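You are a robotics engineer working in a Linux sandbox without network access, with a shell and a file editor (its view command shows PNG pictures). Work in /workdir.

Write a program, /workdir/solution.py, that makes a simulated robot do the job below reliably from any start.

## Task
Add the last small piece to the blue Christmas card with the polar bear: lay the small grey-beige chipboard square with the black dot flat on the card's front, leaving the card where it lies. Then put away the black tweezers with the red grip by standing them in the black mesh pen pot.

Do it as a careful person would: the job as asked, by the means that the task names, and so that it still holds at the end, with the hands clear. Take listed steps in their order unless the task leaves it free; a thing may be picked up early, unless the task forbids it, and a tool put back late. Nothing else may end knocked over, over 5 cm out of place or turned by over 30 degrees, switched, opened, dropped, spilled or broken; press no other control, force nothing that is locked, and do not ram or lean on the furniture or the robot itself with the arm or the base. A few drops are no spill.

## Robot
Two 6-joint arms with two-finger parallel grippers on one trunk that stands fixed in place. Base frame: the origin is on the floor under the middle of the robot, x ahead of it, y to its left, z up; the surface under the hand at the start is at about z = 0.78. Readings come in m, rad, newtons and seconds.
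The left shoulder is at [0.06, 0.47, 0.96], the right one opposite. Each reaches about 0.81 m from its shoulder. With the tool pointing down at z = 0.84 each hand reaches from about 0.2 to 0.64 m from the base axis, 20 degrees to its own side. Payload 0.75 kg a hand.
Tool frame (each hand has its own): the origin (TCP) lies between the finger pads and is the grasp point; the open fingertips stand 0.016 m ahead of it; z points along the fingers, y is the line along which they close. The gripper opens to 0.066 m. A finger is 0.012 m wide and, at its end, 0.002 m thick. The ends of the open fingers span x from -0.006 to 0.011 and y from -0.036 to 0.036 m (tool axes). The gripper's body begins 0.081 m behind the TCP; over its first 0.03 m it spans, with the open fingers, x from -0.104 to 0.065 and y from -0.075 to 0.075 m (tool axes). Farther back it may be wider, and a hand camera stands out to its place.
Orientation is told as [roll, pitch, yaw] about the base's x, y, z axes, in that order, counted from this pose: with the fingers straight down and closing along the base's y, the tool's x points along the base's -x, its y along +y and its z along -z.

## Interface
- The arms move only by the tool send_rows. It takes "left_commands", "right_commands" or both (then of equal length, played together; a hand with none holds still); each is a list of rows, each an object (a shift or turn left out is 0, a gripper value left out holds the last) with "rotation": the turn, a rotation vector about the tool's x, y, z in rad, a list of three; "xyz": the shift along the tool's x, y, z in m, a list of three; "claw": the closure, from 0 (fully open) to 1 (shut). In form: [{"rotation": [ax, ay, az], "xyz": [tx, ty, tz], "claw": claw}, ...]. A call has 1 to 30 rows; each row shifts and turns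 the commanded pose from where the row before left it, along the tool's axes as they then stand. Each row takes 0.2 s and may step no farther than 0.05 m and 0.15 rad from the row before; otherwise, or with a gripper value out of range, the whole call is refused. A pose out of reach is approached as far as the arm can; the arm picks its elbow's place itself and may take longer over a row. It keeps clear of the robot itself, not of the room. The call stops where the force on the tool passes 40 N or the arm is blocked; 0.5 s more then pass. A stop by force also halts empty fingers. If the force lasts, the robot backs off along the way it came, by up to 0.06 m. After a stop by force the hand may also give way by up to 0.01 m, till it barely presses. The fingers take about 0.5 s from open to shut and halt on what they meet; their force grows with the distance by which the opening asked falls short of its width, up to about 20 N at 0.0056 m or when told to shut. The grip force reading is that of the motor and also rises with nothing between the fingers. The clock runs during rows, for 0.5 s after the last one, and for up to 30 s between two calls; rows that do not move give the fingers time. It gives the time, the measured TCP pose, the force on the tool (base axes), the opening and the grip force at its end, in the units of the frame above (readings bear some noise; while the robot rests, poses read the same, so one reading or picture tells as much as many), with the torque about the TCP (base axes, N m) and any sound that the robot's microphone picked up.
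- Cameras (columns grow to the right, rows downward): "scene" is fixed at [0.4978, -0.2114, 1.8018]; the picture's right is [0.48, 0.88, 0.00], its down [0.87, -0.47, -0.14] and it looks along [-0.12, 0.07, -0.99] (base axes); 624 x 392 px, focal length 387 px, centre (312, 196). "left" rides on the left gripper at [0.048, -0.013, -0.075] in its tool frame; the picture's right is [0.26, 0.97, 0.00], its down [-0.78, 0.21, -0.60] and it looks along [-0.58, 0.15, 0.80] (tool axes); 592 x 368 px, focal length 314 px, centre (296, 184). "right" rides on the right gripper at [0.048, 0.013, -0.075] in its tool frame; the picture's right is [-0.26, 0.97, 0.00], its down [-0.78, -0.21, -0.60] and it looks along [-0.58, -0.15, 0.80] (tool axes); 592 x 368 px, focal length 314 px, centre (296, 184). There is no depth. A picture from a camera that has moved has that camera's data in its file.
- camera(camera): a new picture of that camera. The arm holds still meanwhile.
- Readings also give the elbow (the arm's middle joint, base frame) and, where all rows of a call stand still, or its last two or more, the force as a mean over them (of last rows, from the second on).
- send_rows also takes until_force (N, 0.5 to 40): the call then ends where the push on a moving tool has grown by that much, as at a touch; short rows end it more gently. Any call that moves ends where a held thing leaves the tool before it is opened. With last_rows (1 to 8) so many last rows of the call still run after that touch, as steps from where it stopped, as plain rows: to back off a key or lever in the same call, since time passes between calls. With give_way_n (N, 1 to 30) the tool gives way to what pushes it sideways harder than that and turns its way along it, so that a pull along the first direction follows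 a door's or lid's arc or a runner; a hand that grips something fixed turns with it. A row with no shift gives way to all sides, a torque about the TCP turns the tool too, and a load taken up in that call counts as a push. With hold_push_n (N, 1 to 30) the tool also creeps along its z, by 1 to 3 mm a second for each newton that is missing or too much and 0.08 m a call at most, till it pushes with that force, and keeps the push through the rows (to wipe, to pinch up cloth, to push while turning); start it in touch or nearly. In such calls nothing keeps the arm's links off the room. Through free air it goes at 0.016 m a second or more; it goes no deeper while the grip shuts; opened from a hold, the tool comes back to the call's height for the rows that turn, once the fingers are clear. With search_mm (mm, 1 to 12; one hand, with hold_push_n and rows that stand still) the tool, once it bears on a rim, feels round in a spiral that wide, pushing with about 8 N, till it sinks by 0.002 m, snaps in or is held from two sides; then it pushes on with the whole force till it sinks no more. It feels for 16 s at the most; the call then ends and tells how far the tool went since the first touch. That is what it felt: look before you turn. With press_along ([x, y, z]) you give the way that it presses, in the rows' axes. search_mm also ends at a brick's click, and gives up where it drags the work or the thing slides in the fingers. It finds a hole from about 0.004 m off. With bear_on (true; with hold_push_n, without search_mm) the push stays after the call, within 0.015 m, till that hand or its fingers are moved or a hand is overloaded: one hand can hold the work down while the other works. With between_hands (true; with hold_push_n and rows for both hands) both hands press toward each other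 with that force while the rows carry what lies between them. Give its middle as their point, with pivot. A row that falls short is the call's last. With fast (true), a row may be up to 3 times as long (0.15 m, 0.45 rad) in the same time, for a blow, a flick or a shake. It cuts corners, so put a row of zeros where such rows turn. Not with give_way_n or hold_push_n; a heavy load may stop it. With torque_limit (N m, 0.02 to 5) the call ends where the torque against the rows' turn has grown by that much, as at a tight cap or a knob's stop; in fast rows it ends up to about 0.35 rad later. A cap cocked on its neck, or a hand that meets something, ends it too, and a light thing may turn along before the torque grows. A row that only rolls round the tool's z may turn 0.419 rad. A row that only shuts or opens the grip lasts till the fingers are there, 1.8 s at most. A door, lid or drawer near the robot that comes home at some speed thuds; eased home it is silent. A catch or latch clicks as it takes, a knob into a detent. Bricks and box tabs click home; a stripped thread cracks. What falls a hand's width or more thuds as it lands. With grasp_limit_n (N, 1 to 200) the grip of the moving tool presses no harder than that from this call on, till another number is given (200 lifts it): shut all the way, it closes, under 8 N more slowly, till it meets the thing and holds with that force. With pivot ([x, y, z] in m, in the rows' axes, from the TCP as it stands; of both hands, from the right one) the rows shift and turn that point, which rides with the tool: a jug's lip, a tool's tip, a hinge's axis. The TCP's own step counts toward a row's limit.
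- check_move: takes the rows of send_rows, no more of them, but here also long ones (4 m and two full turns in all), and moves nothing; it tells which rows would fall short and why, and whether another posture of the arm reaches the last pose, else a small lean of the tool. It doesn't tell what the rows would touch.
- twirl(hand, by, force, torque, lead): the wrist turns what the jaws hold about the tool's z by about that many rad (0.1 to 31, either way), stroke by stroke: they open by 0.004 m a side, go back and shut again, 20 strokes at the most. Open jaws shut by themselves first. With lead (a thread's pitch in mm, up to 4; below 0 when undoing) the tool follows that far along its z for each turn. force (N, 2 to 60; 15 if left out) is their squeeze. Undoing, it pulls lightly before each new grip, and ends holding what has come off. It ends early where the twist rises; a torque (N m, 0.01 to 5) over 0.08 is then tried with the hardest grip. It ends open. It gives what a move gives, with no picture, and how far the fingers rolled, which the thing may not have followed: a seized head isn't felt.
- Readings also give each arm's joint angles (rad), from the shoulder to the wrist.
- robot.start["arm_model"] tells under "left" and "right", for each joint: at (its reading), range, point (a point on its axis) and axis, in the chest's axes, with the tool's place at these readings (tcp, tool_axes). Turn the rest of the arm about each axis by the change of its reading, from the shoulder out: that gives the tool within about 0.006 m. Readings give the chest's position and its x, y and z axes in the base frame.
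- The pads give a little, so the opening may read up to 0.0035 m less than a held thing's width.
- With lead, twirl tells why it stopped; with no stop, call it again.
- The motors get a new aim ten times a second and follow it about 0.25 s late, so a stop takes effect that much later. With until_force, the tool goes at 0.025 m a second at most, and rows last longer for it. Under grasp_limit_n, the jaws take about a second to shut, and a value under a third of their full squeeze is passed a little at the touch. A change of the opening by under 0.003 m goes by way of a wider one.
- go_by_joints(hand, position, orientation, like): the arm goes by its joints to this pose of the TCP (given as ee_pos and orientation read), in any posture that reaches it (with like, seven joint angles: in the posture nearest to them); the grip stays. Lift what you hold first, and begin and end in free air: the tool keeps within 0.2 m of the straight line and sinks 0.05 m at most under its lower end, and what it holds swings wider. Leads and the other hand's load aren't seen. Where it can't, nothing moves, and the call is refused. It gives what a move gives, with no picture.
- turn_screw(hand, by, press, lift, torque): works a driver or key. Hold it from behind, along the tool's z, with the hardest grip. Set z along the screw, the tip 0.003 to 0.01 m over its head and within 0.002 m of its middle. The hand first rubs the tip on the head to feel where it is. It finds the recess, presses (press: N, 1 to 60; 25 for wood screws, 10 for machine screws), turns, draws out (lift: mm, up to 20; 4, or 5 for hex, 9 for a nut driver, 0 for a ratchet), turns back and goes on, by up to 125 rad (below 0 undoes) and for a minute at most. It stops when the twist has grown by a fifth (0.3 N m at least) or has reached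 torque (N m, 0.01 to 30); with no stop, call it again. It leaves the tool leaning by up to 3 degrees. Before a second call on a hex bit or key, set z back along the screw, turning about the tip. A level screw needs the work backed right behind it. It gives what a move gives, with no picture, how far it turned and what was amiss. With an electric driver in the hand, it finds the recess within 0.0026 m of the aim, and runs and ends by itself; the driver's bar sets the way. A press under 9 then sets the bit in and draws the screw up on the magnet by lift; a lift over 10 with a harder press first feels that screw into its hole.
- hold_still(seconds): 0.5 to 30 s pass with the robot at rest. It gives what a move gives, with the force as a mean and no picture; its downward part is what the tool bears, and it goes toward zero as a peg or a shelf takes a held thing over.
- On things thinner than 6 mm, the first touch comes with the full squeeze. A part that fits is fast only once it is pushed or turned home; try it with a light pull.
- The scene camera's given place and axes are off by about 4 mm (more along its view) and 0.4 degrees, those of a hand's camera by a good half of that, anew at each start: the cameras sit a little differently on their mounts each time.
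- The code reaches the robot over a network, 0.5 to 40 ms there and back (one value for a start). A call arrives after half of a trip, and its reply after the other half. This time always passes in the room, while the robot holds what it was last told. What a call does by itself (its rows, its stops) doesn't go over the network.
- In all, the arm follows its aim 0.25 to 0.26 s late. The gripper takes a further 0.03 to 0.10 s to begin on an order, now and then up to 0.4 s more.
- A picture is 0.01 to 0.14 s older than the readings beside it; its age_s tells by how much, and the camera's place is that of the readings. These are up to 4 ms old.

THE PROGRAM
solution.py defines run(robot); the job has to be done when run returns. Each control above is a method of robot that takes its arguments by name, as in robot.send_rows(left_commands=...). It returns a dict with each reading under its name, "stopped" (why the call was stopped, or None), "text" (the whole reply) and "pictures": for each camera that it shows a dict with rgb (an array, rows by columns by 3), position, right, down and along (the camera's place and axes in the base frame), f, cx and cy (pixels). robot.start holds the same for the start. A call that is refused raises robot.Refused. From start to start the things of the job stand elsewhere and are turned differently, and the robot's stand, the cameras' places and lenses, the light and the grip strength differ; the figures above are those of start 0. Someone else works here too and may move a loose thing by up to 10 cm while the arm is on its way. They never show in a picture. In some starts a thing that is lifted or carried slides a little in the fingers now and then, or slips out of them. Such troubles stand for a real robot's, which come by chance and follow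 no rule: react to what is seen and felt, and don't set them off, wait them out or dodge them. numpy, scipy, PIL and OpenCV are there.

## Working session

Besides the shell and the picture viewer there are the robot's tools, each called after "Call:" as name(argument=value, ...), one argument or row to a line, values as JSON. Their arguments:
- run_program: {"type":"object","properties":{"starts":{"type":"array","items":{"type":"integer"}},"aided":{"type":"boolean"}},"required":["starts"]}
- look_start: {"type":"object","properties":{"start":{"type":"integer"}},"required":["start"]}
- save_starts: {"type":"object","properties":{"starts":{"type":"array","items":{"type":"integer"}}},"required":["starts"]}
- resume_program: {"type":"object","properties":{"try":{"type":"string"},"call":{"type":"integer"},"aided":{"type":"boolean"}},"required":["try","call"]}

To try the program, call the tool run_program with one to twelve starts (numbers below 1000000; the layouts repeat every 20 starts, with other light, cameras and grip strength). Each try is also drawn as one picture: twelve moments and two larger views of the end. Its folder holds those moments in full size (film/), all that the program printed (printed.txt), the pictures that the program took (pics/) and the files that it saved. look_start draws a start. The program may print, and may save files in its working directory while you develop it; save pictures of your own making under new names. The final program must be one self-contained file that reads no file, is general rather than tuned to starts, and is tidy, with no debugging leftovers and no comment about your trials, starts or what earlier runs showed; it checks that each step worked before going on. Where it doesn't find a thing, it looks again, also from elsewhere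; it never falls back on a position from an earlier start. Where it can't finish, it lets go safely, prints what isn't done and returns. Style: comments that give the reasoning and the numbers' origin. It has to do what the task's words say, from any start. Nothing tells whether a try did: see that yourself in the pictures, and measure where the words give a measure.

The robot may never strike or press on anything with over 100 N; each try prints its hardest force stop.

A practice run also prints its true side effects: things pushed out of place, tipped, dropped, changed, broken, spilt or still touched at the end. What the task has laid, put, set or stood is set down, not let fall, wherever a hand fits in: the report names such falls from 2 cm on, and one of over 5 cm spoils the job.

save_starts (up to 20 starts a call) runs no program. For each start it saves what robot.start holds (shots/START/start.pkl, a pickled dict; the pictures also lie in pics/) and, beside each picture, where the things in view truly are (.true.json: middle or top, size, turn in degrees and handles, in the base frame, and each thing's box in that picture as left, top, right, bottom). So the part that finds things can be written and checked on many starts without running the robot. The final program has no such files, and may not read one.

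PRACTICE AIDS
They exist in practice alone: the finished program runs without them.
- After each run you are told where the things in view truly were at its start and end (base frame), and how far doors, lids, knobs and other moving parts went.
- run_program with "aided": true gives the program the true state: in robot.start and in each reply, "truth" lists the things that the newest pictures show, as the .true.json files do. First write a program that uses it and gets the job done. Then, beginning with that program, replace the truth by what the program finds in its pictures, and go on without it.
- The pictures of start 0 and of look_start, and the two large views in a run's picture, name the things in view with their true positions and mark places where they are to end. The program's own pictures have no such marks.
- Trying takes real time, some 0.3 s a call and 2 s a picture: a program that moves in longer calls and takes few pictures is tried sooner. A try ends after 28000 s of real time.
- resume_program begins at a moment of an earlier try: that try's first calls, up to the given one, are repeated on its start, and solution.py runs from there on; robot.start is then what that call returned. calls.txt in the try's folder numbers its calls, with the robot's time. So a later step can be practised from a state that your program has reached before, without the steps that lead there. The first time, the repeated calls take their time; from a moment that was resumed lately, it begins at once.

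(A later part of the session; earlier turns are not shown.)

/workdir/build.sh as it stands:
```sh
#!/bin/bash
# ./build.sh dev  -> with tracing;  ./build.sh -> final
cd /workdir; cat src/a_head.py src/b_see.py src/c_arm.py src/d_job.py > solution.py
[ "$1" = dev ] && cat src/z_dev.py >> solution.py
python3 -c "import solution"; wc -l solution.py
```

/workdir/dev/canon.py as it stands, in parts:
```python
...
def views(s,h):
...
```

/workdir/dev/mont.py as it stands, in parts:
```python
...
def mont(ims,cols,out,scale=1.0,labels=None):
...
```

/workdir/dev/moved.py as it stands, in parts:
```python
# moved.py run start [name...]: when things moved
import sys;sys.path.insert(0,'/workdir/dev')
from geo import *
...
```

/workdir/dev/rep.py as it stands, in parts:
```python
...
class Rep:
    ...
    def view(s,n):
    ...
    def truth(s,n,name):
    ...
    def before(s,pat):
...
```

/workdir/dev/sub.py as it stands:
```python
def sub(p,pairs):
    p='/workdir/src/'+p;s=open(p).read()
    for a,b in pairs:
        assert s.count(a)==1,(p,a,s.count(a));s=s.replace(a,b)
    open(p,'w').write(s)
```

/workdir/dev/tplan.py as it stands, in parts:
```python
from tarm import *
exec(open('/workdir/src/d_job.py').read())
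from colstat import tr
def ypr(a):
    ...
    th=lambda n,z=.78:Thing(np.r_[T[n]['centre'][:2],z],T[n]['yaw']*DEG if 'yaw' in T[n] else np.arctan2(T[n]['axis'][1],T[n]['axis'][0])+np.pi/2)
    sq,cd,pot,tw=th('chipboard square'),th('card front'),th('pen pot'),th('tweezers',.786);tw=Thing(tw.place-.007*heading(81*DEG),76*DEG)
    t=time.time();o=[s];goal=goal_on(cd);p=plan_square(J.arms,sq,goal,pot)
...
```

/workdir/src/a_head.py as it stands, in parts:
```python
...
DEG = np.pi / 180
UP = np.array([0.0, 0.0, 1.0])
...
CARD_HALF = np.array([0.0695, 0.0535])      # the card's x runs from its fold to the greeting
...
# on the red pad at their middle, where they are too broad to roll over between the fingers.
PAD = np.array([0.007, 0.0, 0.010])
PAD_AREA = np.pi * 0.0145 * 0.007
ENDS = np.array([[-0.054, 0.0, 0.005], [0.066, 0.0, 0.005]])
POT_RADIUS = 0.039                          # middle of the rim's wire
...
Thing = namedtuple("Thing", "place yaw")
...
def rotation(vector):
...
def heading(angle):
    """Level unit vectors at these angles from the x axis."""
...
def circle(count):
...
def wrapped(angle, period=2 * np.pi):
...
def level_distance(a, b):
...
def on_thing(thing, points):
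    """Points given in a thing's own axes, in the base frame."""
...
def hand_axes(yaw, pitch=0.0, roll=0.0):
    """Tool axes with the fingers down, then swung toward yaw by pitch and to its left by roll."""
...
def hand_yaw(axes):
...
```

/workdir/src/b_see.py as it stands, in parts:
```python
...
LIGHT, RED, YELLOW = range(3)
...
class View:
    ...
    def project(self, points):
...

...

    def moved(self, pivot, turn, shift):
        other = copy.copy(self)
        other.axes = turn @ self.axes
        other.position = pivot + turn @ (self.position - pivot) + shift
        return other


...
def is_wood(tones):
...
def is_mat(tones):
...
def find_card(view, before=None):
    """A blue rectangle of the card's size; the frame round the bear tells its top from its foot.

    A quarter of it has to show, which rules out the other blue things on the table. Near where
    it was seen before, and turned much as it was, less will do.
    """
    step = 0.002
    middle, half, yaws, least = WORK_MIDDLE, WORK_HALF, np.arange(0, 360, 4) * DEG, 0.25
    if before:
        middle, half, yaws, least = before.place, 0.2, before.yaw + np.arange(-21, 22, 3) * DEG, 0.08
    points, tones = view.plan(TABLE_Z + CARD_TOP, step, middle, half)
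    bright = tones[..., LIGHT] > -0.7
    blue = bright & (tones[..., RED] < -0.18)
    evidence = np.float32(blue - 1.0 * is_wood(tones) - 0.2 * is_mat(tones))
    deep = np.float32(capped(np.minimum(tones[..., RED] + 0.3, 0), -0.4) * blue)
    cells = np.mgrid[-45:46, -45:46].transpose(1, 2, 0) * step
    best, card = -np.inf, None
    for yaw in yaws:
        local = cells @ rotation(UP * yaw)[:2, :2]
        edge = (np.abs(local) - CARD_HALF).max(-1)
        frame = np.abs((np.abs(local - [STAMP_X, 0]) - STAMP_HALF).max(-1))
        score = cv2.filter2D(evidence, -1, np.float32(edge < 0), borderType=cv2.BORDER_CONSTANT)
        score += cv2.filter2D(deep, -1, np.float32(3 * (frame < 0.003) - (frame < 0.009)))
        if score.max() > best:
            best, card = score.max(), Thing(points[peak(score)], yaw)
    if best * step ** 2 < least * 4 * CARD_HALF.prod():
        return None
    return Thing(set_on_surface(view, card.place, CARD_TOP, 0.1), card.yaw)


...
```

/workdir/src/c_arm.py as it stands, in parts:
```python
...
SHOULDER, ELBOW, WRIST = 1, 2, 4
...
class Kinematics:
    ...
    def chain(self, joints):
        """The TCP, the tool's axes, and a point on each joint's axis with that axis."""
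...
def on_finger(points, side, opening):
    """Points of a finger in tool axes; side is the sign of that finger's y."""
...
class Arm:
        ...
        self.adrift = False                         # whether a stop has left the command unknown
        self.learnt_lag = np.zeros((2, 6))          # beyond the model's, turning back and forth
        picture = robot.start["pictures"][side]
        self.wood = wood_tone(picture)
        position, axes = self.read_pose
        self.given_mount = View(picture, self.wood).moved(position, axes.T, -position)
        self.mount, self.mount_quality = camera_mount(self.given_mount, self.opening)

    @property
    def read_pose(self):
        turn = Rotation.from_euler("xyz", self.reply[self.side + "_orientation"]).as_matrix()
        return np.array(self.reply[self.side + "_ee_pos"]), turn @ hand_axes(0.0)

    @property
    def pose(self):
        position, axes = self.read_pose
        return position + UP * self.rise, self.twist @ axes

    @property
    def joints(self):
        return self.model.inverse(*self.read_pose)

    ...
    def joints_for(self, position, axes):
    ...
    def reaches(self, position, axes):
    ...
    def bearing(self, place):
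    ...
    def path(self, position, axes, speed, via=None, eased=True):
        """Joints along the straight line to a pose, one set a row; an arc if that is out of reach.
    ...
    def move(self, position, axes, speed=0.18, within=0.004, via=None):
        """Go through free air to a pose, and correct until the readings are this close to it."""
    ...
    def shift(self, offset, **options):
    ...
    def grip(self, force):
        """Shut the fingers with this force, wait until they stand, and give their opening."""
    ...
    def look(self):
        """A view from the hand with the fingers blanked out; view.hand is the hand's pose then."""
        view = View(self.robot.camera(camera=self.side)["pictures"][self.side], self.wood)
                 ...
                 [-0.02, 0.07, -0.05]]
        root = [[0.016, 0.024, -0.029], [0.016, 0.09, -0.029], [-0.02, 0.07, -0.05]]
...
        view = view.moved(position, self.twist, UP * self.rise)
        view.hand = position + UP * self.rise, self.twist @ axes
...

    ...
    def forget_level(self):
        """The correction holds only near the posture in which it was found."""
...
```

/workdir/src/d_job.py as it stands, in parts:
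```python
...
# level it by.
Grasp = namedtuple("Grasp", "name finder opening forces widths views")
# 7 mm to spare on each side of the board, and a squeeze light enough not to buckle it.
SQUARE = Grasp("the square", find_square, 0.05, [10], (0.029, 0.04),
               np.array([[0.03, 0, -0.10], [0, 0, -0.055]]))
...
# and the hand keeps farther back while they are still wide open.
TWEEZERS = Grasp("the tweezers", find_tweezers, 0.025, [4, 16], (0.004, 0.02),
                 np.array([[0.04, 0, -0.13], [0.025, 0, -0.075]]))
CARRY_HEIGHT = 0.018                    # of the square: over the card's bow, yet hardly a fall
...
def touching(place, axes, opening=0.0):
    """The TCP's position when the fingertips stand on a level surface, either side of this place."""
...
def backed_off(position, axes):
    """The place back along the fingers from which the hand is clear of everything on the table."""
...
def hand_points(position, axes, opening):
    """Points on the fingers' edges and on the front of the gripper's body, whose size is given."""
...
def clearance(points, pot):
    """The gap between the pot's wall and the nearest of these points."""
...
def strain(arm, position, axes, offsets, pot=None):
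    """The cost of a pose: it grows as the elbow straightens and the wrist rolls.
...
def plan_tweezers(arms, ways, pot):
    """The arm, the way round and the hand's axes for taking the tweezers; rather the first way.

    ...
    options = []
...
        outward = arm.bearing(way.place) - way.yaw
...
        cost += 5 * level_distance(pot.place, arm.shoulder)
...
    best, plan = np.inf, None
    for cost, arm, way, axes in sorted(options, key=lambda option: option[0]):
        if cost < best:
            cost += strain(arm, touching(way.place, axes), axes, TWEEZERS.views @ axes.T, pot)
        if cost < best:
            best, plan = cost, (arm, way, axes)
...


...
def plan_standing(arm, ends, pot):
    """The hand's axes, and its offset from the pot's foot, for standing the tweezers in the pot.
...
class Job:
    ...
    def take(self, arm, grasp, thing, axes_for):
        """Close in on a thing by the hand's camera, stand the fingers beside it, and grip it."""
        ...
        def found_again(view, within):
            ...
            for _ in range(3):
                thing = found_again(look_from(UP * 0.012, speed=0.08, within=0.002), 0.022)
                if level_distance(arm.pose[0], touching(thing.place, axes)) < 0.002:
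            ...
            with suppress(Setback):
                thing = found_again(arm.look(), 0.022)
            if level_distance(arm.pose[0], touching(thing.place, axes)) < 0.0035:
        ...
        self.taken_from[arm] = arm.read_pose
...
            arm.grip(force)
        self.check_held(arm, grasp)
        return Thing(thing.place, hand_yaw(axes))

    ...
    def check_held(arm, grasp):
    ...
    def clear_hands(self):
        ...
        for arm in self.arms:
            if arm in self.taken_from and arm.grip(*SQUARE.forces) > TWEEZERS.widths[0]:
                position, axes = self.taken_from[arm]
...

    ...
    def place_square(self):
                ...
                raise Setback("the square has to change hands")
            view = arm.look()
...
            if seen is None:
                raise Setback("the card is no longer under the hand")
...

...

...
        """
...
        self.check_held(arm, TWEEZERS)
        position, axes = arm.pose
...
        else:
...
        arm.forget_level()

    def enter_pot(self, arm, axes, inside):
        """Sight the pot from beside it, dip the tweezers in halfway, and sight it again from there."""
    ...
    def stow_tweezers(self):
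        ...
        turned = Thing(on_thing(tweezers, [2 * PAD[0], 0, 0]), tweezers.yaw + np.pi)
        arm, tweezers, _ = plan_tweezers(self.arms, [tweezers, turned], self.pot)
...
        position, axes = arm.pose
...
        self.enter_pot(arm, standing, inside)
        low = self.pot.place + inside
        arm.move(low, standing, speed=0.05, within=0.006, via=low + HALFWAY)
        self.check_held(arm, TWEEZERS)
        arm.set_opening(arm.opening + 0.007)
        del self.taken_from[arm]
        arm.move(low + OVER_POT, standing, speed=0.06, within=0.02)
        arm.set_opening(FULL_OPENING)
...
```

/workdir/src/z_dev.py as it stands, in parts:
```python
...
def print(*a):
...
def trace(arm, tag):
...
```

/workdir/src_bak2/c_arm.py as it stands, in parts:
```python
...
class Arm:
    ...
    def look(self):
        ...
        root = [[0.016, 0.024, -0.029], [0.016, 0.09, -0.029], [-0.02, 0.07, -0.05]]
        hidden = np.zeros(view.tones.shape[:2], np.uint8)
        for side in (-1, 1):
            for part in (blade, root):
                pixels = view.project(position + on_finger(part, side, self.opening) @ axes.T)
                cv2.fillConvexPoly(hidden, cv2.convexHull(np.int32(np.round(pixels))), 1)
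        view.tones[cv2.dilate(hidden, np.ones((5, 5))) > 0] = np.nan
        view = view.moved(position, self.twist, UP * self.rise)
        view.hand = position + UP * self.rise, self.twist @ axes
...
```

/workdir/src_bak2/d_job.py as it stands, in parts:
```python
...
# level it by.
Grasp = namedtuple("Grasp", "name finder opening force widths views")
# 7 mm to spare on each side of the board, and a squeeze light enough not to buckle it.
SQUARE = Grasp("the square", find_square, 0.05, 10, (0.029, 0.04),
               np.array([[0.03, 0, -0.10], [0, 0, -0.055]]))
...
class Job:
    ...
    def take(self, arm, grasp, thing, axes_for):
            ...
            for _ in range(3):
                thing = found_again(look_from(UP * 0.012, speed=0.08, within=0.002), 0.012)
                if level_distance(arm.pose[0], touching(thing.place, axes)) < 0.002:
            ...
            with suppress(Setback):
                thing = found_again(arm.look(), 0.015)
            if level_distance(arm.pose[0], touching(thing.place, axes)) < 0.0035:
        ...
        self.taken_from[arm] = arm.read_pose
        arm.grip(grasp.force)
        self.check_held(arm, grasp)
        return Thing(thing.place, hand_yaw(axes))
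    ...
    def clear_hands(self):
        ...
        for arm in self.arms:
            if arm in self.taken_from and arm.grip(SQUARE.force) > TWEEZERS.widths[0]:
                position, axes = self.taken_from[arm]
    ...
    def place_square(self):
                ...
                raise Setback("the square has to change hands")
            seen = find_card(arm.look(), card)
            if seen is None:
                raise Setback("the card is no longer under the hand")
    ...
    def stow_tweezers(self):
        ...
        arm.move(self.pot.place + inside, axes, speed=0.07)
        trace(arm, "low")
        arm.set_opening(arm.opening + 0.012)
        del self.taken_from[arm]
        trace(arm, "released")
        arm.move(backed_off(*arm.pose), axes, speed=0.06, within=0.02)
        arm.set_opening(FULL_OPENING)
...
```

```bash
cd /workdir && cat > /tmp/e.py <<'EOF'
import sys;sys.path.insert(0,'/workdir/dev')
from sub import sub
sub('a_head.py',[("PAD = np.array([0.004,","PAD = np.array([0.007,"),("[[-0.057, 0.0, 0.005], [0.064, 0.0, 0.005]]","[[-0.054, 0.0, 0.005], [0.066, 0.0, 0.005]]")])
sub('b_see.py',[('''    def moved(self, pivot''','''    def hide(self, points):
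        """Blank out what lies behind the solid with these corners, with 2 pixels to spare."""
        hull = cv2.convexHull(np.int32(np.round(self.project(points))))
        hidden = cv2.fillConvexPoly(np.zeros(self.tones.shape[:2], np.uint8), hull, 1)
        self.tones[cv2.dilate(hidden, np.ones((5, 5))) > 0] = np.nan

    def moved(self, pivot''')])
sub('c_arm.py',[('''        hidden = np.zeros(view.tones.shape[:2], np.uint8)
        for side in (-1, 1):
            for part in (blade, root):
                pixels = view.project(position + on_finger(part, side, self.opening) @ axes.T)
                cv2.fillConvexPoly(hidden, cv2.convexHull(np.int32(np.round(pixels))), 1)
        view.tones[cv2.dilate(hidden, np.ones((5, 5))) > 0] = np.nan
''','''        for part, side in product((blade, root), (-1, 1)):
            view.hide(position + on_finger(part, side, self.opening) @ axes.T)
'''),
('''    @property
    def opening(self):''','''    @property
    def wrist(self):
        return self.model.chain(self.joints)[2][WRIST] + UP * self.rise

    @property
    def opening(self):'''),
])
sub('d_job.py',[
("speed=0.08, within=0.002), 0.012)","speed=0.08, within=0.002), 0.022)"),
("found_again(arm.look(), 0.015)","found_again(arm.look(), 0.022)"),
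("""            seen = find_card(arm.look(), card)
""","""            view = arm.look()
            # The held square, whose corners lie 25 mm from its middle, would pass for a gap in the card.
            view.hide(view.hand[0] - touching(0, axes) + circle(12) * 0.028)
            seen = find_card(view, card)
"""),
('"name finder opening force widths views"','"name finder opening forces widths views"'),
("find_square, 0.05, 10, ","find_square, 0.05, [10], "),
("find_tweezers, 0.025, 16, ","find_tweezers, 0.025, [4, 16], "),
("        arm.grip(grasp.force)\n","        for force in grasp.forces:\n            arm.grip(force)\n"),
("arm.grip(SQUARE.force)","arm.grip(*SQUARE.forces)"),
('''    for arm, way, pitch, skew in product(arms, ways, np.array([42, 34, 26]) * DEG, np.arange(-48, 49, 4) * DEG):
        outward = arm.bearing(way.place) - way.yaw
        cost = abs(skew - 8 * DEG * np.sin(outward)) - 2 * pitch + 0.7 * (way is not ways[0])
        cost += 5 * level_distance(pot.place, arm.shoulder)
        options.append((cost, arm, way, hand_axes(way.yaw + skew, pitch, 12 * DEG * np.sin(outward - skew))))
''','''    angles = np.array(list(product([42, 34, 26], [12, 18], range(-48, 49, 3)))) * DEG
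    for arm, way, (pitch, roll, skew) in product(arms, ways, angles):
        outward = arm.bearing(way.place) - way.yaw
        cost = 10 * (skew - 4 * DEG * np.sin(outward)) ** 2 + roll - 2 * pitch + (way is not ways[0])
        cost += 5 * level_distance(pot.place, arm.shoulder)
        options.append((cost, arm, way, hand_axes(way.yaw + skew, pitch, roll * np.sin(outward - skew))))
'''),
('''        arm, tweezers, _ = plan_tweezers(self.arms, [tweezers, turned], self.pot)
        tweezers = self.take(arm, TWEEZERS, tweezers, lambda seen: plan_tweezers([arm], [seen], self.pot)[2])
        position, axes = arm.pose
        standing, inside = plan_standing(arm, (on_thing(tweezers, ENDS) - position) @ axes, self.pot)
        trace(arm, "gripped")
        arm.move(position + UP * CARRY_HEIGHT, axes, speed=0.08, within=0.02)
        self.check_held(arm, TWEEZERS)
        # The gripper's body reaches 0.15 m from the TCP: nearer the pot it must not swing low.
        if level_distance(position, self.pot.place) < 0.2:
            arm.move(backed_off(position, axes), axes, within=0.02)
        arm.forget_level()
''','''        arm, tweezers, _ = plan_tweezers(self.arms, [tweezers, turned], self.pot)
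        held = self.take(arm, TWEEZERS, tweezers, lambda seen: plan_tweezers([arm], [seen], self.pot)[2])
        position, axes = arm.pose
        standing, inside = plan_standing(arm, (on_thing(held, ENDS) - position) @ axes, self.pot)
        self.draw_out(arm, tweezers.yaw)
'''),
('''    def enter_pot(''','''    def draw_out(self, arm, yaw):
        """Lift the tweezers, which lay at this yaw, out from between the things on either side.

        Swinging the hand upright about its wrist takes them back along their own line and tips
        them up. The wrist rises by the 9 cm that their points would sink in that swing.
        """
        arm.shift(UP * CARRY_HEIGHT, speed=0.08, within=0.02)
        self.check_held(arm, TWEEZERS)
        position, axes = arm.pose
        swing = rotation(heading(yaw + np.pi / 2) * 42 * DEG)
        swung = arm.wrist + swing @ (position - arm.wrist) + UP * 0.09 - heading(arm.bearing(arm.wrist)) * 0.003
        # The gripper's body stands out 0.13 m from the TCP, and must not swing low by the pot.
        if level_distance([position, swung], self.pot.place).min() > 0.18 and arm.reaches(swung, swing @ axes):
            arm.move(swung, swing @ axes, speed=0.12, within=0.02)
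        else:
            arm.move(backed_off(position, axes), axes, speed=0.12, within=0.02)
        arm.forget_level()

    def enter_pot('''),
('''        trace(arm, "low")
''',''),('''        trace(arm, "released")
''',''),
])
s=open('/workdir/dev/tplan.py').read().replace("tw.place-.004*heading(81*DEG),81*DEG","tw.place-.007*heading(81*DEG),76*DEG");open('/workdir/dev/tplan.py','w').write(s)
EOF
python3 /tmp/e.py && ./build.sh dev && cd dev && cat > /tmp/t.py <<'EOF'
import sys;sys.path.insert(0,'/workdir/dev')
from rep import *
R=Rep(11,3);J=R.J;pot=Thing(np.array([.4,-.3,.78]),0);print(J.arms[1].shoulder)
for x,y in ((.687,-.196),(.695,-.19),(.687,-.146),(.695,-.14),(.705,-.14),(.715,-.14),(.725,-.13),(.735,-.12)):
    t=time.time()
    try:
        a,w,ax=plan_tweezers(J.arms,[Thing(np.array([x,y,.786]),76*DEG)],pot);p=touching(w.place,ax,.026);q=a.joints_for(p,ax)
        wr=a.model.chain(q)[2][4];sw=rotation(heading(w.yaw+np.pi/2)*42*DEG);s=wr+sw@(p-wr)+UP*.108-heading(a.bearing(wr))*.003
        e=(on_thing(Thing(w.place,hand_yaw(ax)),ENDS)-p)@ax
        print(x,y,round(level_distance(w.place,a.shoulder),3),ypr(ax),q.round(2),round(time.time()-t,1),a.joints_for(s,sw@ax).round(2),a.reaches(s,sw@ax),(s+e@(sw@ax).T).round(3).tolist())
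    except Setback as e: print(x,y,e)
# the card as seen past the held square
for run,st in ((11,3),(11,0),(11,1),(11,5),(11,8),(11,16),(9,7),(7,2),(7,4),(7,10)):
    R=Rep(run,st);card=None;o=[]
    for n in R.pics:
        e=R.E[n]
        if e['cam']=='scene':
            if card is None: card=find_card(R.view(n))
        elif .029<e['last'][e['cam']+'_width']<.04 and e['last'][e['cam']+'_grasp_force']>4 and n in R.before('find_card'):
            v=R.view(n);c=np.array(R.truth(n,'card front')['centre']);a=find_card(v,card);v.hide(v.hand[0]-touching(0,v.hand[1])+circle(12)*.028);b=find_card(v,card)
            o.append([None if k is None else ((k.place-c)[:2]*1e3).round().tolist() for k in (card,a,b)])
    print(run,st,o)
EOF
python3 /tmp/t.py
```

```text
1292 solution.py
[ 0.0601 -0.4701  0.96  ]
0.687 -0.196 0.684 (70, 42, -9) [ 0.27  1.08  0.82  0.72  0.81 -1.41] 0.0 [ 0.27  0.92  0.75 -0.1   1.31 -1.07] True [[0.634, -0.374, 0.887], [0.668, -0.291, 0.807]]
0.695 -0.19 0.694 (70, 42, -9) [ 0.27  1.13  0.71  0.69  0.85 -1.35] 0.0 [ 0.27  0.99  0.62 -0.1   1.37 -1.06] True [[0.642, -0.368, 0.887], [0.676, -0.285, 0.807]]
0.687 -0.146 0.706 (70, 42, -12) [ 0.36  1.12  0.73  0.64  0.75 -1.3 ] 0.0 [ 0.36  0.98  0.65 -0.14  1.33 -1.01] True [[0.634, -0.323, 0.887], [0.668, -0.24, 0.807]]
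0.695 -0.14 0.716 (64, 42, -11) [ 0.38  1.15  0.67  0.55  0.72 -1.11] 0.0 [ 0.38  1.01  0.58 -0.19  1.34 -0.89] True [[0.637, -0.314, 0.89], [0.683, -0.236, 0.811]]
0.705 -0.14 0.724 (49, 42, -7) [ 0.42  1.16  0.65  0.35  0.64 -0.69] 0.0 [ 0.42  1.02  0.56 -0.31  1.31 -0.59] True [[0.636, -0.305, 0.897], [0.708, -0.241, 0.825]]
0.715 -0.14 no hand can get at the tweezers
0.725 -0.13 no hand can get at the tweezers
0.735 -0.12 no hand can get at the tweezers
11 3 [[[4.0, 3.0], [-6.0, 17.0], [-6.0, 15.0]], [[4.0, 3.0], [-8.0, 31.0], [-8.0, 29.0]], [[1.0, -2.0], [-1.0, 4.0], [-1.0, 4.0]]]
11 0 [[[10.0, -8.0], [0.0, 2.0], [0.0, 0.0]]]
11 1 [[[2.0, 5.0], [0.0, -1.0], [0.0, -1.0]]]
11 5 [[[14.0, 3.0], [8.0, -5.0], [8.0, -5.0]]]
11 8 [[[-5.0, -1.0], [-3.0, -5.0], [-3.0, -5.0]]]
11 16 [[[1.0, 2.0], [3.0, 6.0], [1.0, 2.0]]]
9 7 [[[-3.0, 1.0], [-3.0, -3.0], [-9.0, -7.0]]]
7 2 []
7 4 []
7 10 []
```

```bash
cd /workdir/dev && cat > /tmp/t.py <<'EOF'
import sys;sys.path.insert(0,'/workdir/dev')
from rep import *
from mont import mont
ims=[];labs=[]
for run,st in ((11,3),(11,5),(9,7),(11,16)):
    R=Rep(run,st);card=None
    for n in R.pics:
        e=R.E[n]
        if e['cam']=='scene':
            if card is None: card=find_card(R.view(n))
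        elif .029<e['last'][e['cam']+'_width']<.04 and e['last'][e['cam']+'_grasp_force']>4 and n in R.before('find_card'):
            v=R.view(n);v.hide(v.hand[0]-touching(0,v.hand[1])+circle(12)*.028);b=find_card(v,card)
            im=(255*(e['r']['pictures'][e['cam']]['rgb'][...,::-1]/255.)**.7).astype('uint8').copy();t=v.tones
            m=im.copy();m[is_mat(t)]=(128,0,128);m[is_wood(t)]=(0,200,200);m[(t[...,LIGHT]>-.7)&(t[...,RED]<-.18)]=(255,0,0);m[np.isnan(t[...,0])]=0
            for k,col in ((card,(0,255,0)),(b,(0,0,255))):
                cv2.polylines(im,[np.int32(v.project(on_thing(k,np.array([[1,1,1],[1,-1,1],[-1,-1,1],[-1,1,1]])*[*CARD_HALF,.005])))],True,col,1)
            ims+=[im,m];labs+=[f'{st}#{n}','']
mont(ims,4,'/tmp/a.png',.66,labs)
EOF
python3 /tmp/t.py
```

```text
(no output)
```

View /tmp/a.png

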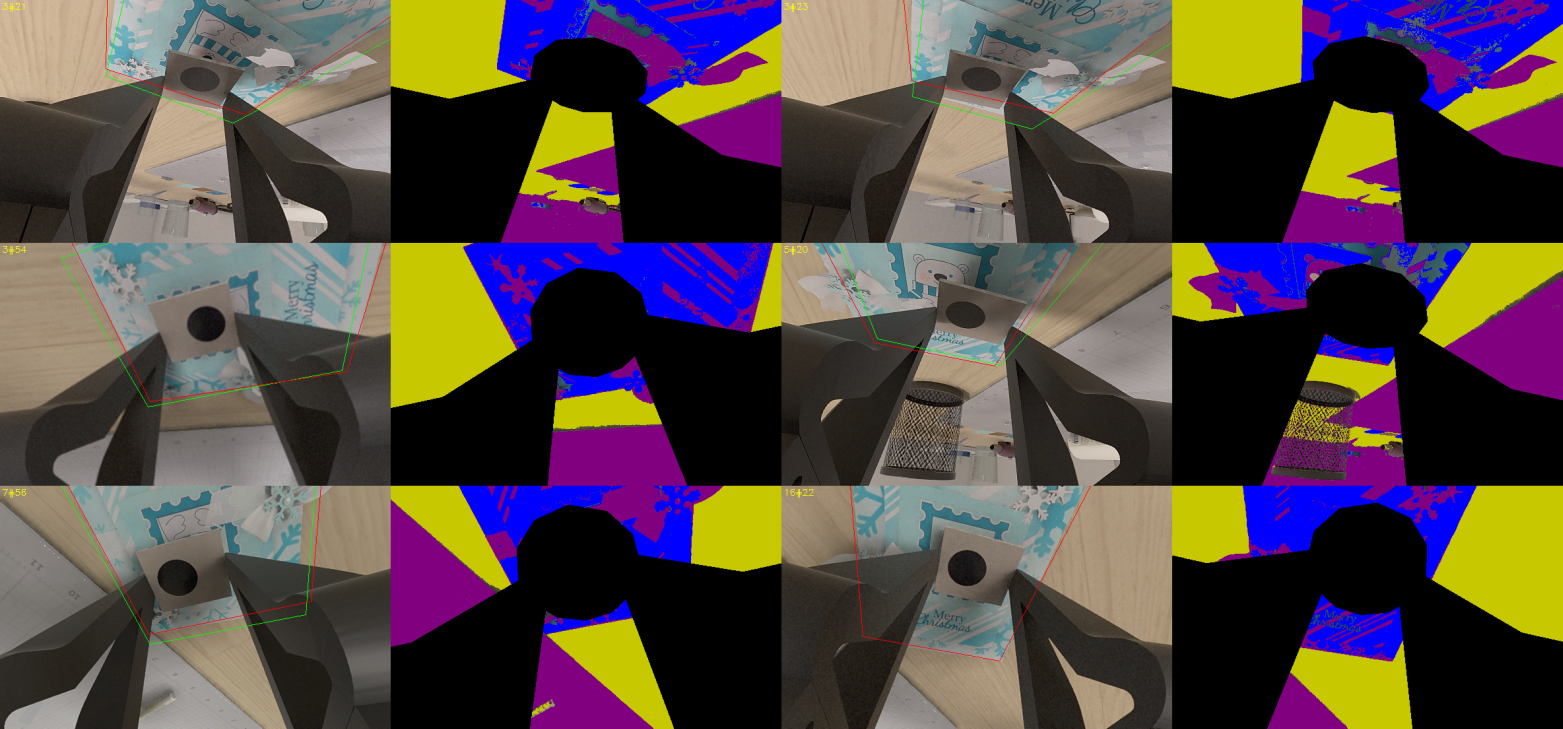

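```bash
cd /workdir && cat > /tmp/e.py <<'EOF'
import sys;sys.path.insert(0,'/workdir/dev')
from sub import sub
sub('b_see.py',[('''    it was seen before, and turned much as it was, less will do.
''','''    it was seen before, and turned much as it was, less will do. Such a view may hide whole sides,
    so the card stays where it was unless 2 cm of an edge speak for a shift (of up to 3 cm).
'''),
('''    best, card = -np.inf, None
''','''    doubt = 0.02 * np.minimum(level_distance(points, before.place), 0.03) / step ** 2 if before else 0
    best, card = -np.inf, None
'''),
("np.float32(3 * (frame < 0.003) - (frame < 0.009)))\n","np.float32(3 * (frame < 0.003) - (frame < 0.009))) - doubt\n")])
EOF
python3 /tmp/e.py; cd dev; cat > /tmp/t.py <<'EOF'
import sys;sys.path.insert(0,'/workdir/dev')
from rep import *
for run,st in ((11,3),(11,0),(11,1),(11,5),(11,8),(11,16),(9,7),(9,0),(9,3),(9,5)):
    R=Rep(run,st);card=None;o=[]
    for n in R.pics:
        e=R.E[n]
        if e['cam']=='scene':
            if card is None: card=find_card(R.view(n))
        elif .029<e['last'][e['cam']+'_width']<.04 and e['last'][e['cam']+'_grasp_force']>4 and n in R.before('find_card'):
            v=R.view(n);c=np.array(R.truth(n,'card front')['centre']);a=find_card(v,card);v.hide(v.hand[0]-touching(0,v.hand[1])+circle(12)*.025);b=find_card(v,card)
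            o.append([None if k is None else ((k.place-c)[:2]*1e3).round().tolist() for k in (card,a,b)])
    print(run,st,o)
a=R.J.arms[1];pot=Thing(np.array([.4,-.3,.78]),0);pl=np.array([.715,-.14,.786])
for skew in (20,30,40,48):
  for roll in (10,18):
    ax=hand_axes((76-skew)*DEG,42*DEG,-roll*DEG);p=touching(pl,ax)
    print(skew,roll,a.joints_for(p,ax).round(2),[ (a.reaches(p+o,ax),round(clearance(hand_points(p+o,ax,.066),pot),3)) for o in TWEEZERS.views@ax.T])
EOF
python3 /tmp/t.py
```

```text
11 3 [[[4.0, 3.0], [-4.0, 13.0], [-2.0, 9.0]], [[4.0, 3.0], [-4.0, 13.0], [-4.0, 11.0]], [[1.0, -2.0], [-1.0, 2.0], [-1.0, 4.0]]]
11 0 [[[10.0, -8.0], [2.0, 2.0], [2.0, 0.0]]]
11 1 [[[2.0, 5.0], [0.0, -1.0], [0.0, -1.0]]]
11 5 [[[14.0, 3.0], [8.0, -3.0], [8.0, -3.0]]]
11 8 [[[-5.0, -1.0], [-5.0, -5.0], [-5.0, -5.0]]]
11 16 [[[1.0, 2.0], [1.0, 4.0], [-1.0, 2.0]]]
9 7 [[[-3.0, 1.0], [-3.0, -1.0], [-3.0, -1.0]]]
9 0 [[[5.0, -6.0], [1.0, 2.0], [1.0, 2.0]]]
9 3 [[[4.0, 3.0], [0.0, 3.0], [0.0, 3.0]]]
9 5 [[[14.0, 3.0], [6.0, -1.0], [6.0, -1.0]]]
20 10 [ 0.4   1.25  0.47  0.39  0.75 -0.85] [(True, np.float64(0.078)), (True, np.float64(0.119))]
20 18 [ 0.43  1.16  0.68  0.3   0.55 -0.86] [(True, np.float64(0.07)), (True, np.float64(0.115))]
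30 10 [ 0.44  1.19  0.6   0.21  0.62 -0.56] [(True, np.float64(0.074)), (True, np.float64(0.122))]
30 18 [ 0.47  1.14  0.71  0.    0.5  -0.45] [(False, np.float64(0.072)), (True, np.float64(0.12))]
40 10 [ 0.48  1.18  0.62 -0.05  0.59 -0.19] [(True, np.float64(0.087)), (True, np.float64(0.134))]
40 18 [ 0.51  1.17  0.66 -0.29  0.56 -0.05] [(True, np.float64(0.086)), (True, np.float64(0.134))]
48 10 [ 0.51  1.2   0.57 -0.24  0.64  0.09] [(True, np.float64(0.092)), (True, np.float64(0.138))]
48 18 [ 0.55  1.22  0.56 -0.45  0.67  0.19] [(True, np.float64(0.092)), (True, np.float64(0.139))]
```

```bash
cd /workdir && cat > /tmp/e.py <<'EOF'
import sys;sys.path.insert(0,'/workdir/dev')
from sub import sub
sub('d_job.py',[("""            view = arm.look()
            # The held square, whose corners lie 25 mm from its middle, would pass for a gap in the card.
            view.hide(view.hand[0] - touching(0, axes) + circle(12) * 0.028)
            seen = find_card(view, card)
""","""            seen = find_card(arm.look(), card)
"""),
("product([42, 34, 26], [12, 18], range(-48, 49, 3))","product([42, 34, 26], range(-16, 17, 4), range(-44, 45, 4))"),
("""        outward = arm.bearing(way.place) - way.yaw
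        cost = 10 * (skew - 4 * DEG * np.sin(outward)) ** 2 + roll - 2 * pitch + (way is not ways[0])
        cost += 5 * level_distance(pot.place, arm.shoulder)
        options.append((cost, arm, way, hand_axes(way.yaw + skew, pitch, roll * np.sin(outward - skew))))
""","""        outward = np.sin(arm.bearing(way.place) - way.yaw)
        cost = 10 * (skew - 5 * DEG * outward) ** 2 + 15 * (roll - 10 * DEG * outward) ** 2 - 2 * pitch
        cost += (way is not ways[0]) + 5 * level_distance(pot.place, arm.shoulder)
        options.append((cost, arm, way, (way.yaw + skew, pitch, roll)))
"""),
("""    for cost, arm, way, axes in sorted(options, key=lambda option: option[0]):
        if cost < best:
            cost += strain(arm, touching(way.place, axes), axes, TWEEZERS.views @ axes.T, pot)
""","""    for cost, arm, way, turns in sorted(options, key=lambda option: option[0]):
        if cost >= best:
            break
        axes = hand_axes(*turns)
        cost += strain(arm, touching(way.place, axes), axes, TWEEZERS.views @ axes.T, pot)
"""),
])
EOF
python3 /tmp/e.py && ./build.sh dev && cd dev && cat > /tmp/t.py <<'EOF'
import sys;sys.path.insert(0,'/workdir/dev')
from rep import *
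R=Rep(11,3);J=R.J;pot=Thing(np.array([.4,-.3,.78]),0)
for x,y in ((.687,-.196),(.695,-.19),(.687,-.146),(.695,-.14),(.705,-.14),(.715,-.14),(.725,-.13),(.735,-.12)):
    t=time.time()
    try:
        a,w,ax=plan_tweezers(J.arms,[Thing(np.array([x,y,.786]),76*DEG)],pot);p=touching(w.place,ax,.026);q=a.joints_for(p,ax)
        print(x,y,round(level_distance(w.place,a.shoulder),3),ypr(ax),q.round(2),round(time.time()-t,1))
    except Setback as e: print(x,y,e,round(time.time()-t,1))
print('coverage: per place, yaws 0..330: . first way, r reversed, digit = skew/10, X none')
for x in (.35,.45,.52,.6,.68):
    o=[]
    for y in (-.45,-.35,-.25,-.15):
        s=''
        for yaw in range(0,180,30):
            w=Thing(np.array([x,y,.783]),yaw*DEG)
            if level_distance(w.place,pot.place)<.05: s+='-';continue
            try:
                a,w2,ax=plan_tweezers(J.arms[1:],[w,Thing(w.place,w.yaw+np.pi)],pot);k=int(abs(wrapped(hand_yaw(ax)-w2.yaw))/DEG/10);s+=str(k) if k else '.' if w2 is w else 'r'
            except Setback: s+='X'
        o.append(s)
    print(x,*o)
EOF
python3 /tmp/t.py
```

```text
1293 solution.py
0.687 -0.196 0.684 (68, 42, -8) [ 0.27  1.07  0.84  0.72  0.79 -1.37] 0.1
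0.695 -0.19 0.694 (68, 42, -8) [ 0.28  1.12  0.73  0.68  0.83 -1.32] 0.0
0.687 -0.146 0.706 (68, 42, -12) [ 0.37  1.11  0.76  0.63  0.71 -1.26] 0.0
0.695 -0.14 0.716 (64, 42, -12) [ 0.39  1.14  0.7   0.55  0.69 -1.13] 0.1
0.705 -0.14 0.724 (64, 42, -16) [ 0.39  1.15  0.68  0.5   0.65 -1.13] 0.1
0.715 -0.14 0.733 (48, 42, -16) [ 0.45  1.15  0.68  0.12  0.54 -0.57] 0.1
0.725 -0.13 no hand can get at the tweezers 0.6
0.735 -0.12 no hand can get at the tweezers 0.5
coverage: per place, yaws 0..330: . first way, r reversed, digit = skew/10, X none
0.35 ...... 1..144 143rrr .....1
0.45 ...... r33... X3rr3X ......
0.52 .....1 31.... 242..1 .....1
0.6 .....r ....1r .....r ....1r
0.68 ....rr ....rr ....1r ....3r
```

Call:
run_program(
  starts=[0,1,16,27,30,22],
  aided=true,
)

```text
start 0: the program ran to its end; ended at 129 s after 76 calls; force stops 0; side effects: none; picture: runs/012_start0/film.png
truly, at the start (base frame, m): chipboard square middle [0.379, -0.01, 0.781], turned 29.0 degrees; tweezers middle [0.688, -0.189, 0.791], turned -99.0 degrees; pen pot middle [0.4, -0.276, 0.829], turned -44.0 degrees; card front middle [0.374, -0.136, 0.782], turned to -0.0 degrees (shut 0.0, open 172.0); ribbon bow middle [0.371, -0.167, 0.786], turned to -0.0 degrees (shut -4.0, open 60.0); ribbon bow middle [0.379, -0.196, 0.783], turned to -4.5 degrees (shut -9.0, open 60.0); wax pick middle [0.587, 0.013, 0.79], turned 99.0 degrees
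truly, at the end (base frame, m): chipboard square middle [0.364, -0.125, 0.785], turned 88.0 degrees; tweezers middle [0.407, -0.295, 0.839], turned -57.0 degrees; pen pot middle [0.401, -0.274, 0.829], turned -44.0 degrees; tweezer grip middle [0.407, -0.292, 0.848], turned to -0.0 degrees (shut 0.0, open 4.0); card offcut middle [0.525, 0.594, 0.784], turned -95.0 degrees; card offcut middle [0.525, 0.618, 0.784], turned -91.0 degrees; scrap tray middle [0.525, 0.63, 0.792], turned -90.0 degrees; card offcut middle [0.525, 0.642, 0.784], turned -87.0 degrees; card offcut middle [0.525, 0.666, 0.784], turned -83.0 degrees
truly, parts that move: card front turns from 0 (shut) to 172 (open) degrees: -0 at the start, -0 to -0 on the way, -0 at the end; ribbon bow turns from -4 (shut) to 60 (open) degrees: -0 at the start, -3.3 to -0 on the way, -3.3 at the end; ribbon bow turns from -9 (shut) to 60 (open) degrees: -4.5 at the start, -4.5 to -4.2 on the way, -4.5 at the end; tweezer grip turns from 0 (shut) to 4 (open) degrees: -0 at the start, -0 to -0 on the way, -0 at the end; sequin box lid turns from 0 (shut) to 150 (open) degrees: -0 at the start, -0 to -0 on the way, -0 at the end; ribbon bow turns from -9 (shut) to 60 (open) degrees: -4.5 at the start, -4.5 to -4.5 on the way, -4.5 at the end

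start 1: the program ran to its end; ended at 163 s after 102 calls; force stops 0; side effects: none; picture: runs/012_start1/film.png
truly, at the start (base frame, m): chipboard square middle [0.404, 0.144, 0.781], turned -39.0 degrees; tweezers middle [0.688, -0.189, 0.791], turned -99.0 degrees; pen pot middle [0.355, -0.306, 0.829], turned 70.0 degrees; card front middle [0.394, 0.001, 0.782], turned to -0.0 degrees (shut 0.0, open 172.0); ribbon bow middle [0.41, -0.025, 0.786], turned to -0.0 degrees (shut -4.0, open 60.0); ribbon bow middle [0.436, -0.042, 0.783], turned to -4.5 degrees (shut -9.0, open 60.0); wax pick middle [0.587, 0.013, 0.79], turned 99.0 degrees; pointed paper snowflake middle [0.608, -0.33, 0.786], turned -82.0 degrees; pick cap middle [0.641, -0.229, 0.791], turned 69.0 degrees; feathery paper snowflake middle [0.637, -0.182, 0.786], turned -72.0 degrees; pointed paper snowflake middle [0.661, -0.228, 0.786], turned -70.0 degrees
truly, at the end (base frame, m): chipboard square middle [0.376, 0.004, 0.785], turned -53.0 degrees; christmas card middle [0.395, 0.002, 0.78], turned 125.0 degrees; tweezers middle [0.347, -0.313, 0.831], turned -64.0 degrees; pen pot middle [0.355, -0.306, 0.829], turned 70.0 degrees; tweezer grip middle [0.353, -0.314, 0.837], turned to -0.0 degrees (shut 0.0, open 4.0)
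truly, parts that move: card front turns from 0 (shut) to 172 (open) degrees: -0 at the start, -0 to -0 on the way, -0 at the end; ribbon bow turns from -4 (shut) to 60 (open) degrees: -0 at the start, -0 to 0.1 on the way, 0.1 at the end; ribbon bow turns from -9 (shut) to 60 (open) degrees: -4.5 at the start, -4.5 to -4.2 on the way, -4.2 at the end; tweezer grip turns from 0 (shut) to 4 (open) degrees: -0 at the start, -0 to 0.1 on the way, -0 at the end; sequin box lid turns from 0 (shut) to 150 (open) degrees: -0 at the start, -0 to -0 on the way, -0 at the end; ribbon bow turns from -9 (shut) to 60 (open) degrees: -4.3 at the start, -4.5 to -4.3 on the way, -4.5 at the end
Setback: stopped in row 3 (left hand): the held thing left the tool; the commanded pose is now the measured one

start 16: the program ran to its end; ended at 120 s after 66 calls; force stops 0; side effects: none; picture: runs/012_start16/film.png
truly, at the start (base frame, m): chipboard square middle [0.395, 0.216, 0.781], turned 119.0 degrees; tweezers middle [0.688, -0.139, 0.791], turned -99.0 degrees; pen pot middle [0.413, -0.351, 0.829], turned 176.0 degrees; ribbon bow middle [0.428, 0.013, 0.786], turned to -0.0 degrees (shut -4.0, open 60.0); card front middle [0.403, 0.032, 0.782], turned to -0.0 degrees (shut 0.0, open 172.0); ribbon bow middle [0.457, 0.005, 0.783], turned to -4.5 degrees (shut -9.0, open 60.0); pointed paper snowflake middle [0.608, -0.28, 0.786], turned -82.0 degrees; feathery paper snowflake middle [0.637, -0.132, 0.786], turned -72.0 degrees; pick cap middle [0.641, -0.18, 0.791], turned 69.0 degrees; wax pick middle [0.587, 0.063, 0.79], turned 99.0 degrees; pointed paper snowflake middle [0.661, -0.178, 0.786], turned -70.0 degrees
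truly, at the end (base frame, m): chipboard square middle [0.386, 0.023, 0.785], turned -129.0 degrees; tweezers middle [0.408, -0.356, 0.831], turned -62.0 degrees; pen pot middle [0.413, -0.349, 0.829], turned 177.0 degrees; tweezer grip middle [0.413, -0.355, 0.838], turned to -0.0 degrees (shut 0.0, open 4.0); card offcut middle [0.525, 0.668, 0.784], turned -91.0 degrees; scrap tray middle [0.525, 0.68, 0.792], turned -90.0 degrees
truly, parts that move: ribbon bow turns from -4 (shut) to 60 (open) degrees: -0 at the start, -3.9 to -0 on the way, -3.9 at the end; card front turns from 0 (shut) to 172 (open) degrees: -0 at the start, -0 to -0 on the way, -0 at the end; ribbon bow turns from -9 (shut) to 60 (open) degrees: -4.5 at the start, -4.5 to -3.8 on the way, -3.8 at the end; tweezer grip turns from 0 (shut) to 4 (open) degrees: -0 at the start, -0 to 0.9 on the way, -0 at the end; sequin box lid turns from 0 (shut) to 150 (open) degrees: -0 at the start, -0 to -0 on the way, -0 at the end; ribbon bow turns from -4 (shut) to 60 (open) degrees: -3.9 at the start, -3.9 to -0.2 on the way, -0.2 at the end; ribbon bow turns from -9 (shut) to 60 (open) degrees: -4.5 at the start, -4.5 to -4.5 on the way, -4.5 at the end; ribbon bow turns from -9 (shut) to 60 (open) degrees: -4.5 at the start, -4.5 to -4.5 on the way, -4.5 at the end

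start 27: the program ran to its end; ended at 196 s after 118 calls; force stops 0; side effects: none; picture: runs/012_start27/film.png
truly, at the start (base frame, m): chipboard square middle [0.41, 0.149, 0.781], turned -99.0 degrees; tweezers middle [0.688, -0.139, 0.791], turned -99.0 degrees; pen pot middle [0.324, -0.271, 0.829], turned -122.0 degrees; ribbon bow middle [0.355, -0.04, 0.783], turned to -4.5 degrees (shut -9.0, open 60.0); ribbon bow middle [0.385, -0.04, 0.786], turned to -0.0 degrees (shut -4.0, open 60.0); card front middle [0.413, -0.053, 0.782], turned to -0.0 degrees (shut 0.0, open 172.0); pointed paper snowflake middle [0.608, -0.28, 0.786], turned -82.0 degrees; pick cap middle [0.641, -0.18, 0.791], turned 69.0 degrees; wax pick middle [0.587, 0.063, 0.79], turned 99.0 degrees; feathery paper snowflake middle [0.637, -0.132, 0.786], turned -72.0 degrees; pointed paper snowflake middle [0.661, -0.178, 0.786], turned -70.0 degrees
truly, at the end (base frame, m): chipboard square middle [0.435, -0.044, 0.785], turned -127.0 degrees; tweezers middle [0.319, -0.279, 0.83], turned -51.0 degrees; pen pot middle [0.323, -0.271, 0.829], turned -122.0 degrees; tweezer grip middle [0.323, -0.277, 0.838], turned to -0.0 degrees (shut 0.0, open 4.0); card offcut middle [0.525, 0.644, 0.784], turned -95.0 degrees; card offcut middle [0.525, 0.668, 0.784], turned -91.0 degrees; scrap tray middle [0.525, 0.68, 0.792], turned -90.0 degrees
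truly, parts that move: ribbon bow turns from -9 (shut) to 60 (open) degrees: -4.5 at the start, -4.5 to -4.5 on the way, -4.5 at the end; ribbon bow turns from -4 (shut) to 60 (open) degrees: -0 at the start, -0 to 0.1 on the way, 0.1 at the end; card front turns from 0 (shut) to 172 (open) degrees: -0 at the start, -0 to -0 on the way, -0 at the end; tweezer grip turns from 0 (shut) to 4 (open) degrees: -0 at the start, -0 to -0 on the way, -0 at the end; ribbon bow turns from -4 (shut) to 60 (open) degrees: 0.1 at the start, 0.1 to 0.1 on the way, 0.1 at the end
Setback: stopped in row 9 (left hand): the held thing left the tool; the commanded pose is now the measured one

start 30: the program ran to its end; ended at 128 s after 70 calls; force stops 0; side effects: none; picture: runs/012_start30/film.png
truly, at the start (base frame, m): chipboard square middle [0.378, 0.258, 0.781], turned 107.0 degrees; tweezers middle [0.688, -0.139, 0.791], turned -99.0 degrees; pen pot middle [0.428, -0.351, 0.829], turned -8.0 degrees; ribbon bow middle [0.331, 0.124, 0.783], turned to -4.5 degrees (shut -9.0, open 60.0); ribbon bow middle [0.357, 0.107, 0.786], turned to -0.0 degrees (shut -4.0, open 60.0); card front middle [0.373, 0.081, 0.782], turned to -0.0 degrees (shut 0.0, open 172.0); wax pick middle [0.587, 0.063, 0.79], turned 99.0 degrees; feathery paper snowflake middle [0.637, -0.132, 0.786], turned -72.0 degrees; pick cap middle [0.641, -0.18, 0.791], turned 69.0 degrees; pointed paper snowflake middle [0.608, -0.28, 0.786], turned -82.0 degrees; pointed paper snowflake middle [0.661, -0.178, 0.786], turned -70.0 degrees
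truly, at the end (base frame, m): chipboard square middle [0.389, 0.08, 0.785], turned 127.0 degrees; tweezers middle [0.425, -0.358, 0.83], turned -66.0 degrees; pen pot middle [0.428, -0.354, 0.829], turned -8.0 degrees; tweezer grip middle [0.43, -0.359, 0.837], turned to -0.0 degrees (shut 0.0, open 4.0); card offcut middle [0.525, 0.644, 0.784], turned -95.0 degrees
truly, parts that move: ribbon bow turns from -9 (shut) to 60 (open) degrees: -4.5 at the start, -4.5 to -4.1 on the way, -4.5 at the end; ribbon bow turns from -4 (shut) to 60 (open) degrees: -0 at the start, -0 to -0 on the way, -0 at the end; card front turns from 0 (shut) to 172 (open) degrees: -0 at the start, -0 to -0 on the way, -0 at the end; tweezer grip turns from 0 (shut) to 4 (open) degrees: -0 at the start, -0 to 0.6 on the way, -0 at the end; sequin box lid turns from 0 (shut) to 150 (open) degrees: -0 at the start, -0 to -0 on the way, -0 at the end; ribbon bow turns from -4 (shut) to 60 (open) degrees: -2.6 at the start, -3.8 to -2.1 on the way, -3.8 at the end

start 22: the program ran to its end; ended at 127 s after 73 calls; force stops 0; side effects: none; picture: runs/012_start22/film.png
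truly, at the start (base frame, m): chipboard square middle [0.391, 0.155, 0.781], turned 160.0 degrees; tweezers middle [0.688, -0.189, 0.791], turned -99.0 degrees; pen pot middle [0.365, -0.376, 0.829], turned -160.0 degrees; ribbon bow middle [0.366, -0.008, 0.786], turned to -0.0 degrees (shut -4.0, open 60.0); ribbon bow middle [0.341, -0.025, 0.783], turned to -4.5 degrees (shut -9.0, open 60.0); card front middle [0.396, -0.002, 0.782], turned to -0.0 degrees (shut 0.0, open 172.0); pointed paper snowflake middle [0.608, -0.33, 0.786], turned -82.0 degrees; pick cap middle [0.641, -0.229, 0.791], turned 69.0 degrees; feathery paper snowflake middle [0.637, -0.182, 0.786], turned -72.0 degrees; pointed paper snowflake middle [0.661, -0.228, 0.786], turned -70.0 degrees; wax pick middle [0.587, 0.013, 0.79], turned 99.0 degrees; tweezer grip middle [0.686, -0.196, 0.796], turned to -0.0 degrees (shut 0.0, open 4.0); glue bottle middle [0.73, -0.219, 0.811], turned 0.0 degrees; nozzle cap middle [0.728, -0.146, 0.811], turned -10.0 degrees
truly, at the end (base frame, m): chipboard square middle [0.404, 0.017, 0.785], turned 104.0 degrees; tweezers middle [0.361, -0.393, 0.837], turned -89.0 degrees; pen pot middle [0.366, -0.375, 0.829], turned -159.0 degrees; tweezer grip middle [0.362, -0.391, 0.846], turned to -0.0 degrees (shut 0.0, open 4.0); card offcut middle [0.525, 0.594, 0.784], turned -95.0 degrees; card offcut middle [0.525, 0.618, 0.784], turned -91.0 degrees; scrap tray middle [0.525, 0.63, 0.792], turned -90.0 degrees; card offcut middle [0.525, 0.642, 0.784], turned -87.0 degrees; card offcut middle [0.525, 0.666, 0.784], turned -83.0 degrees
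truly, parts that move: ribbon bow turns from -4 (shut) to 60 (open) degrees: -0 at the start, -3.6 to -0 on the way, -3.5 at the end; ribbon bow turns from -9 (shut) to 60 (open) degrees: -4.5 at the start, -4.5 to -4.3 on the way, -4.5 at the end; card front turns from 0 (shut) to 172 (open) degrees: -0 at the start, -0 to -0 on the way, -0 at the end; tweezer grip turns from 0 (shut) to 4 (open) degrees: -0 at the start, -0 to 1 on the way, -0 at the end; sequin box lid turns from 0 (shut) to 150 (open) degrees: -0 at the start, -0 to -0 on the way, -0 at the end
```

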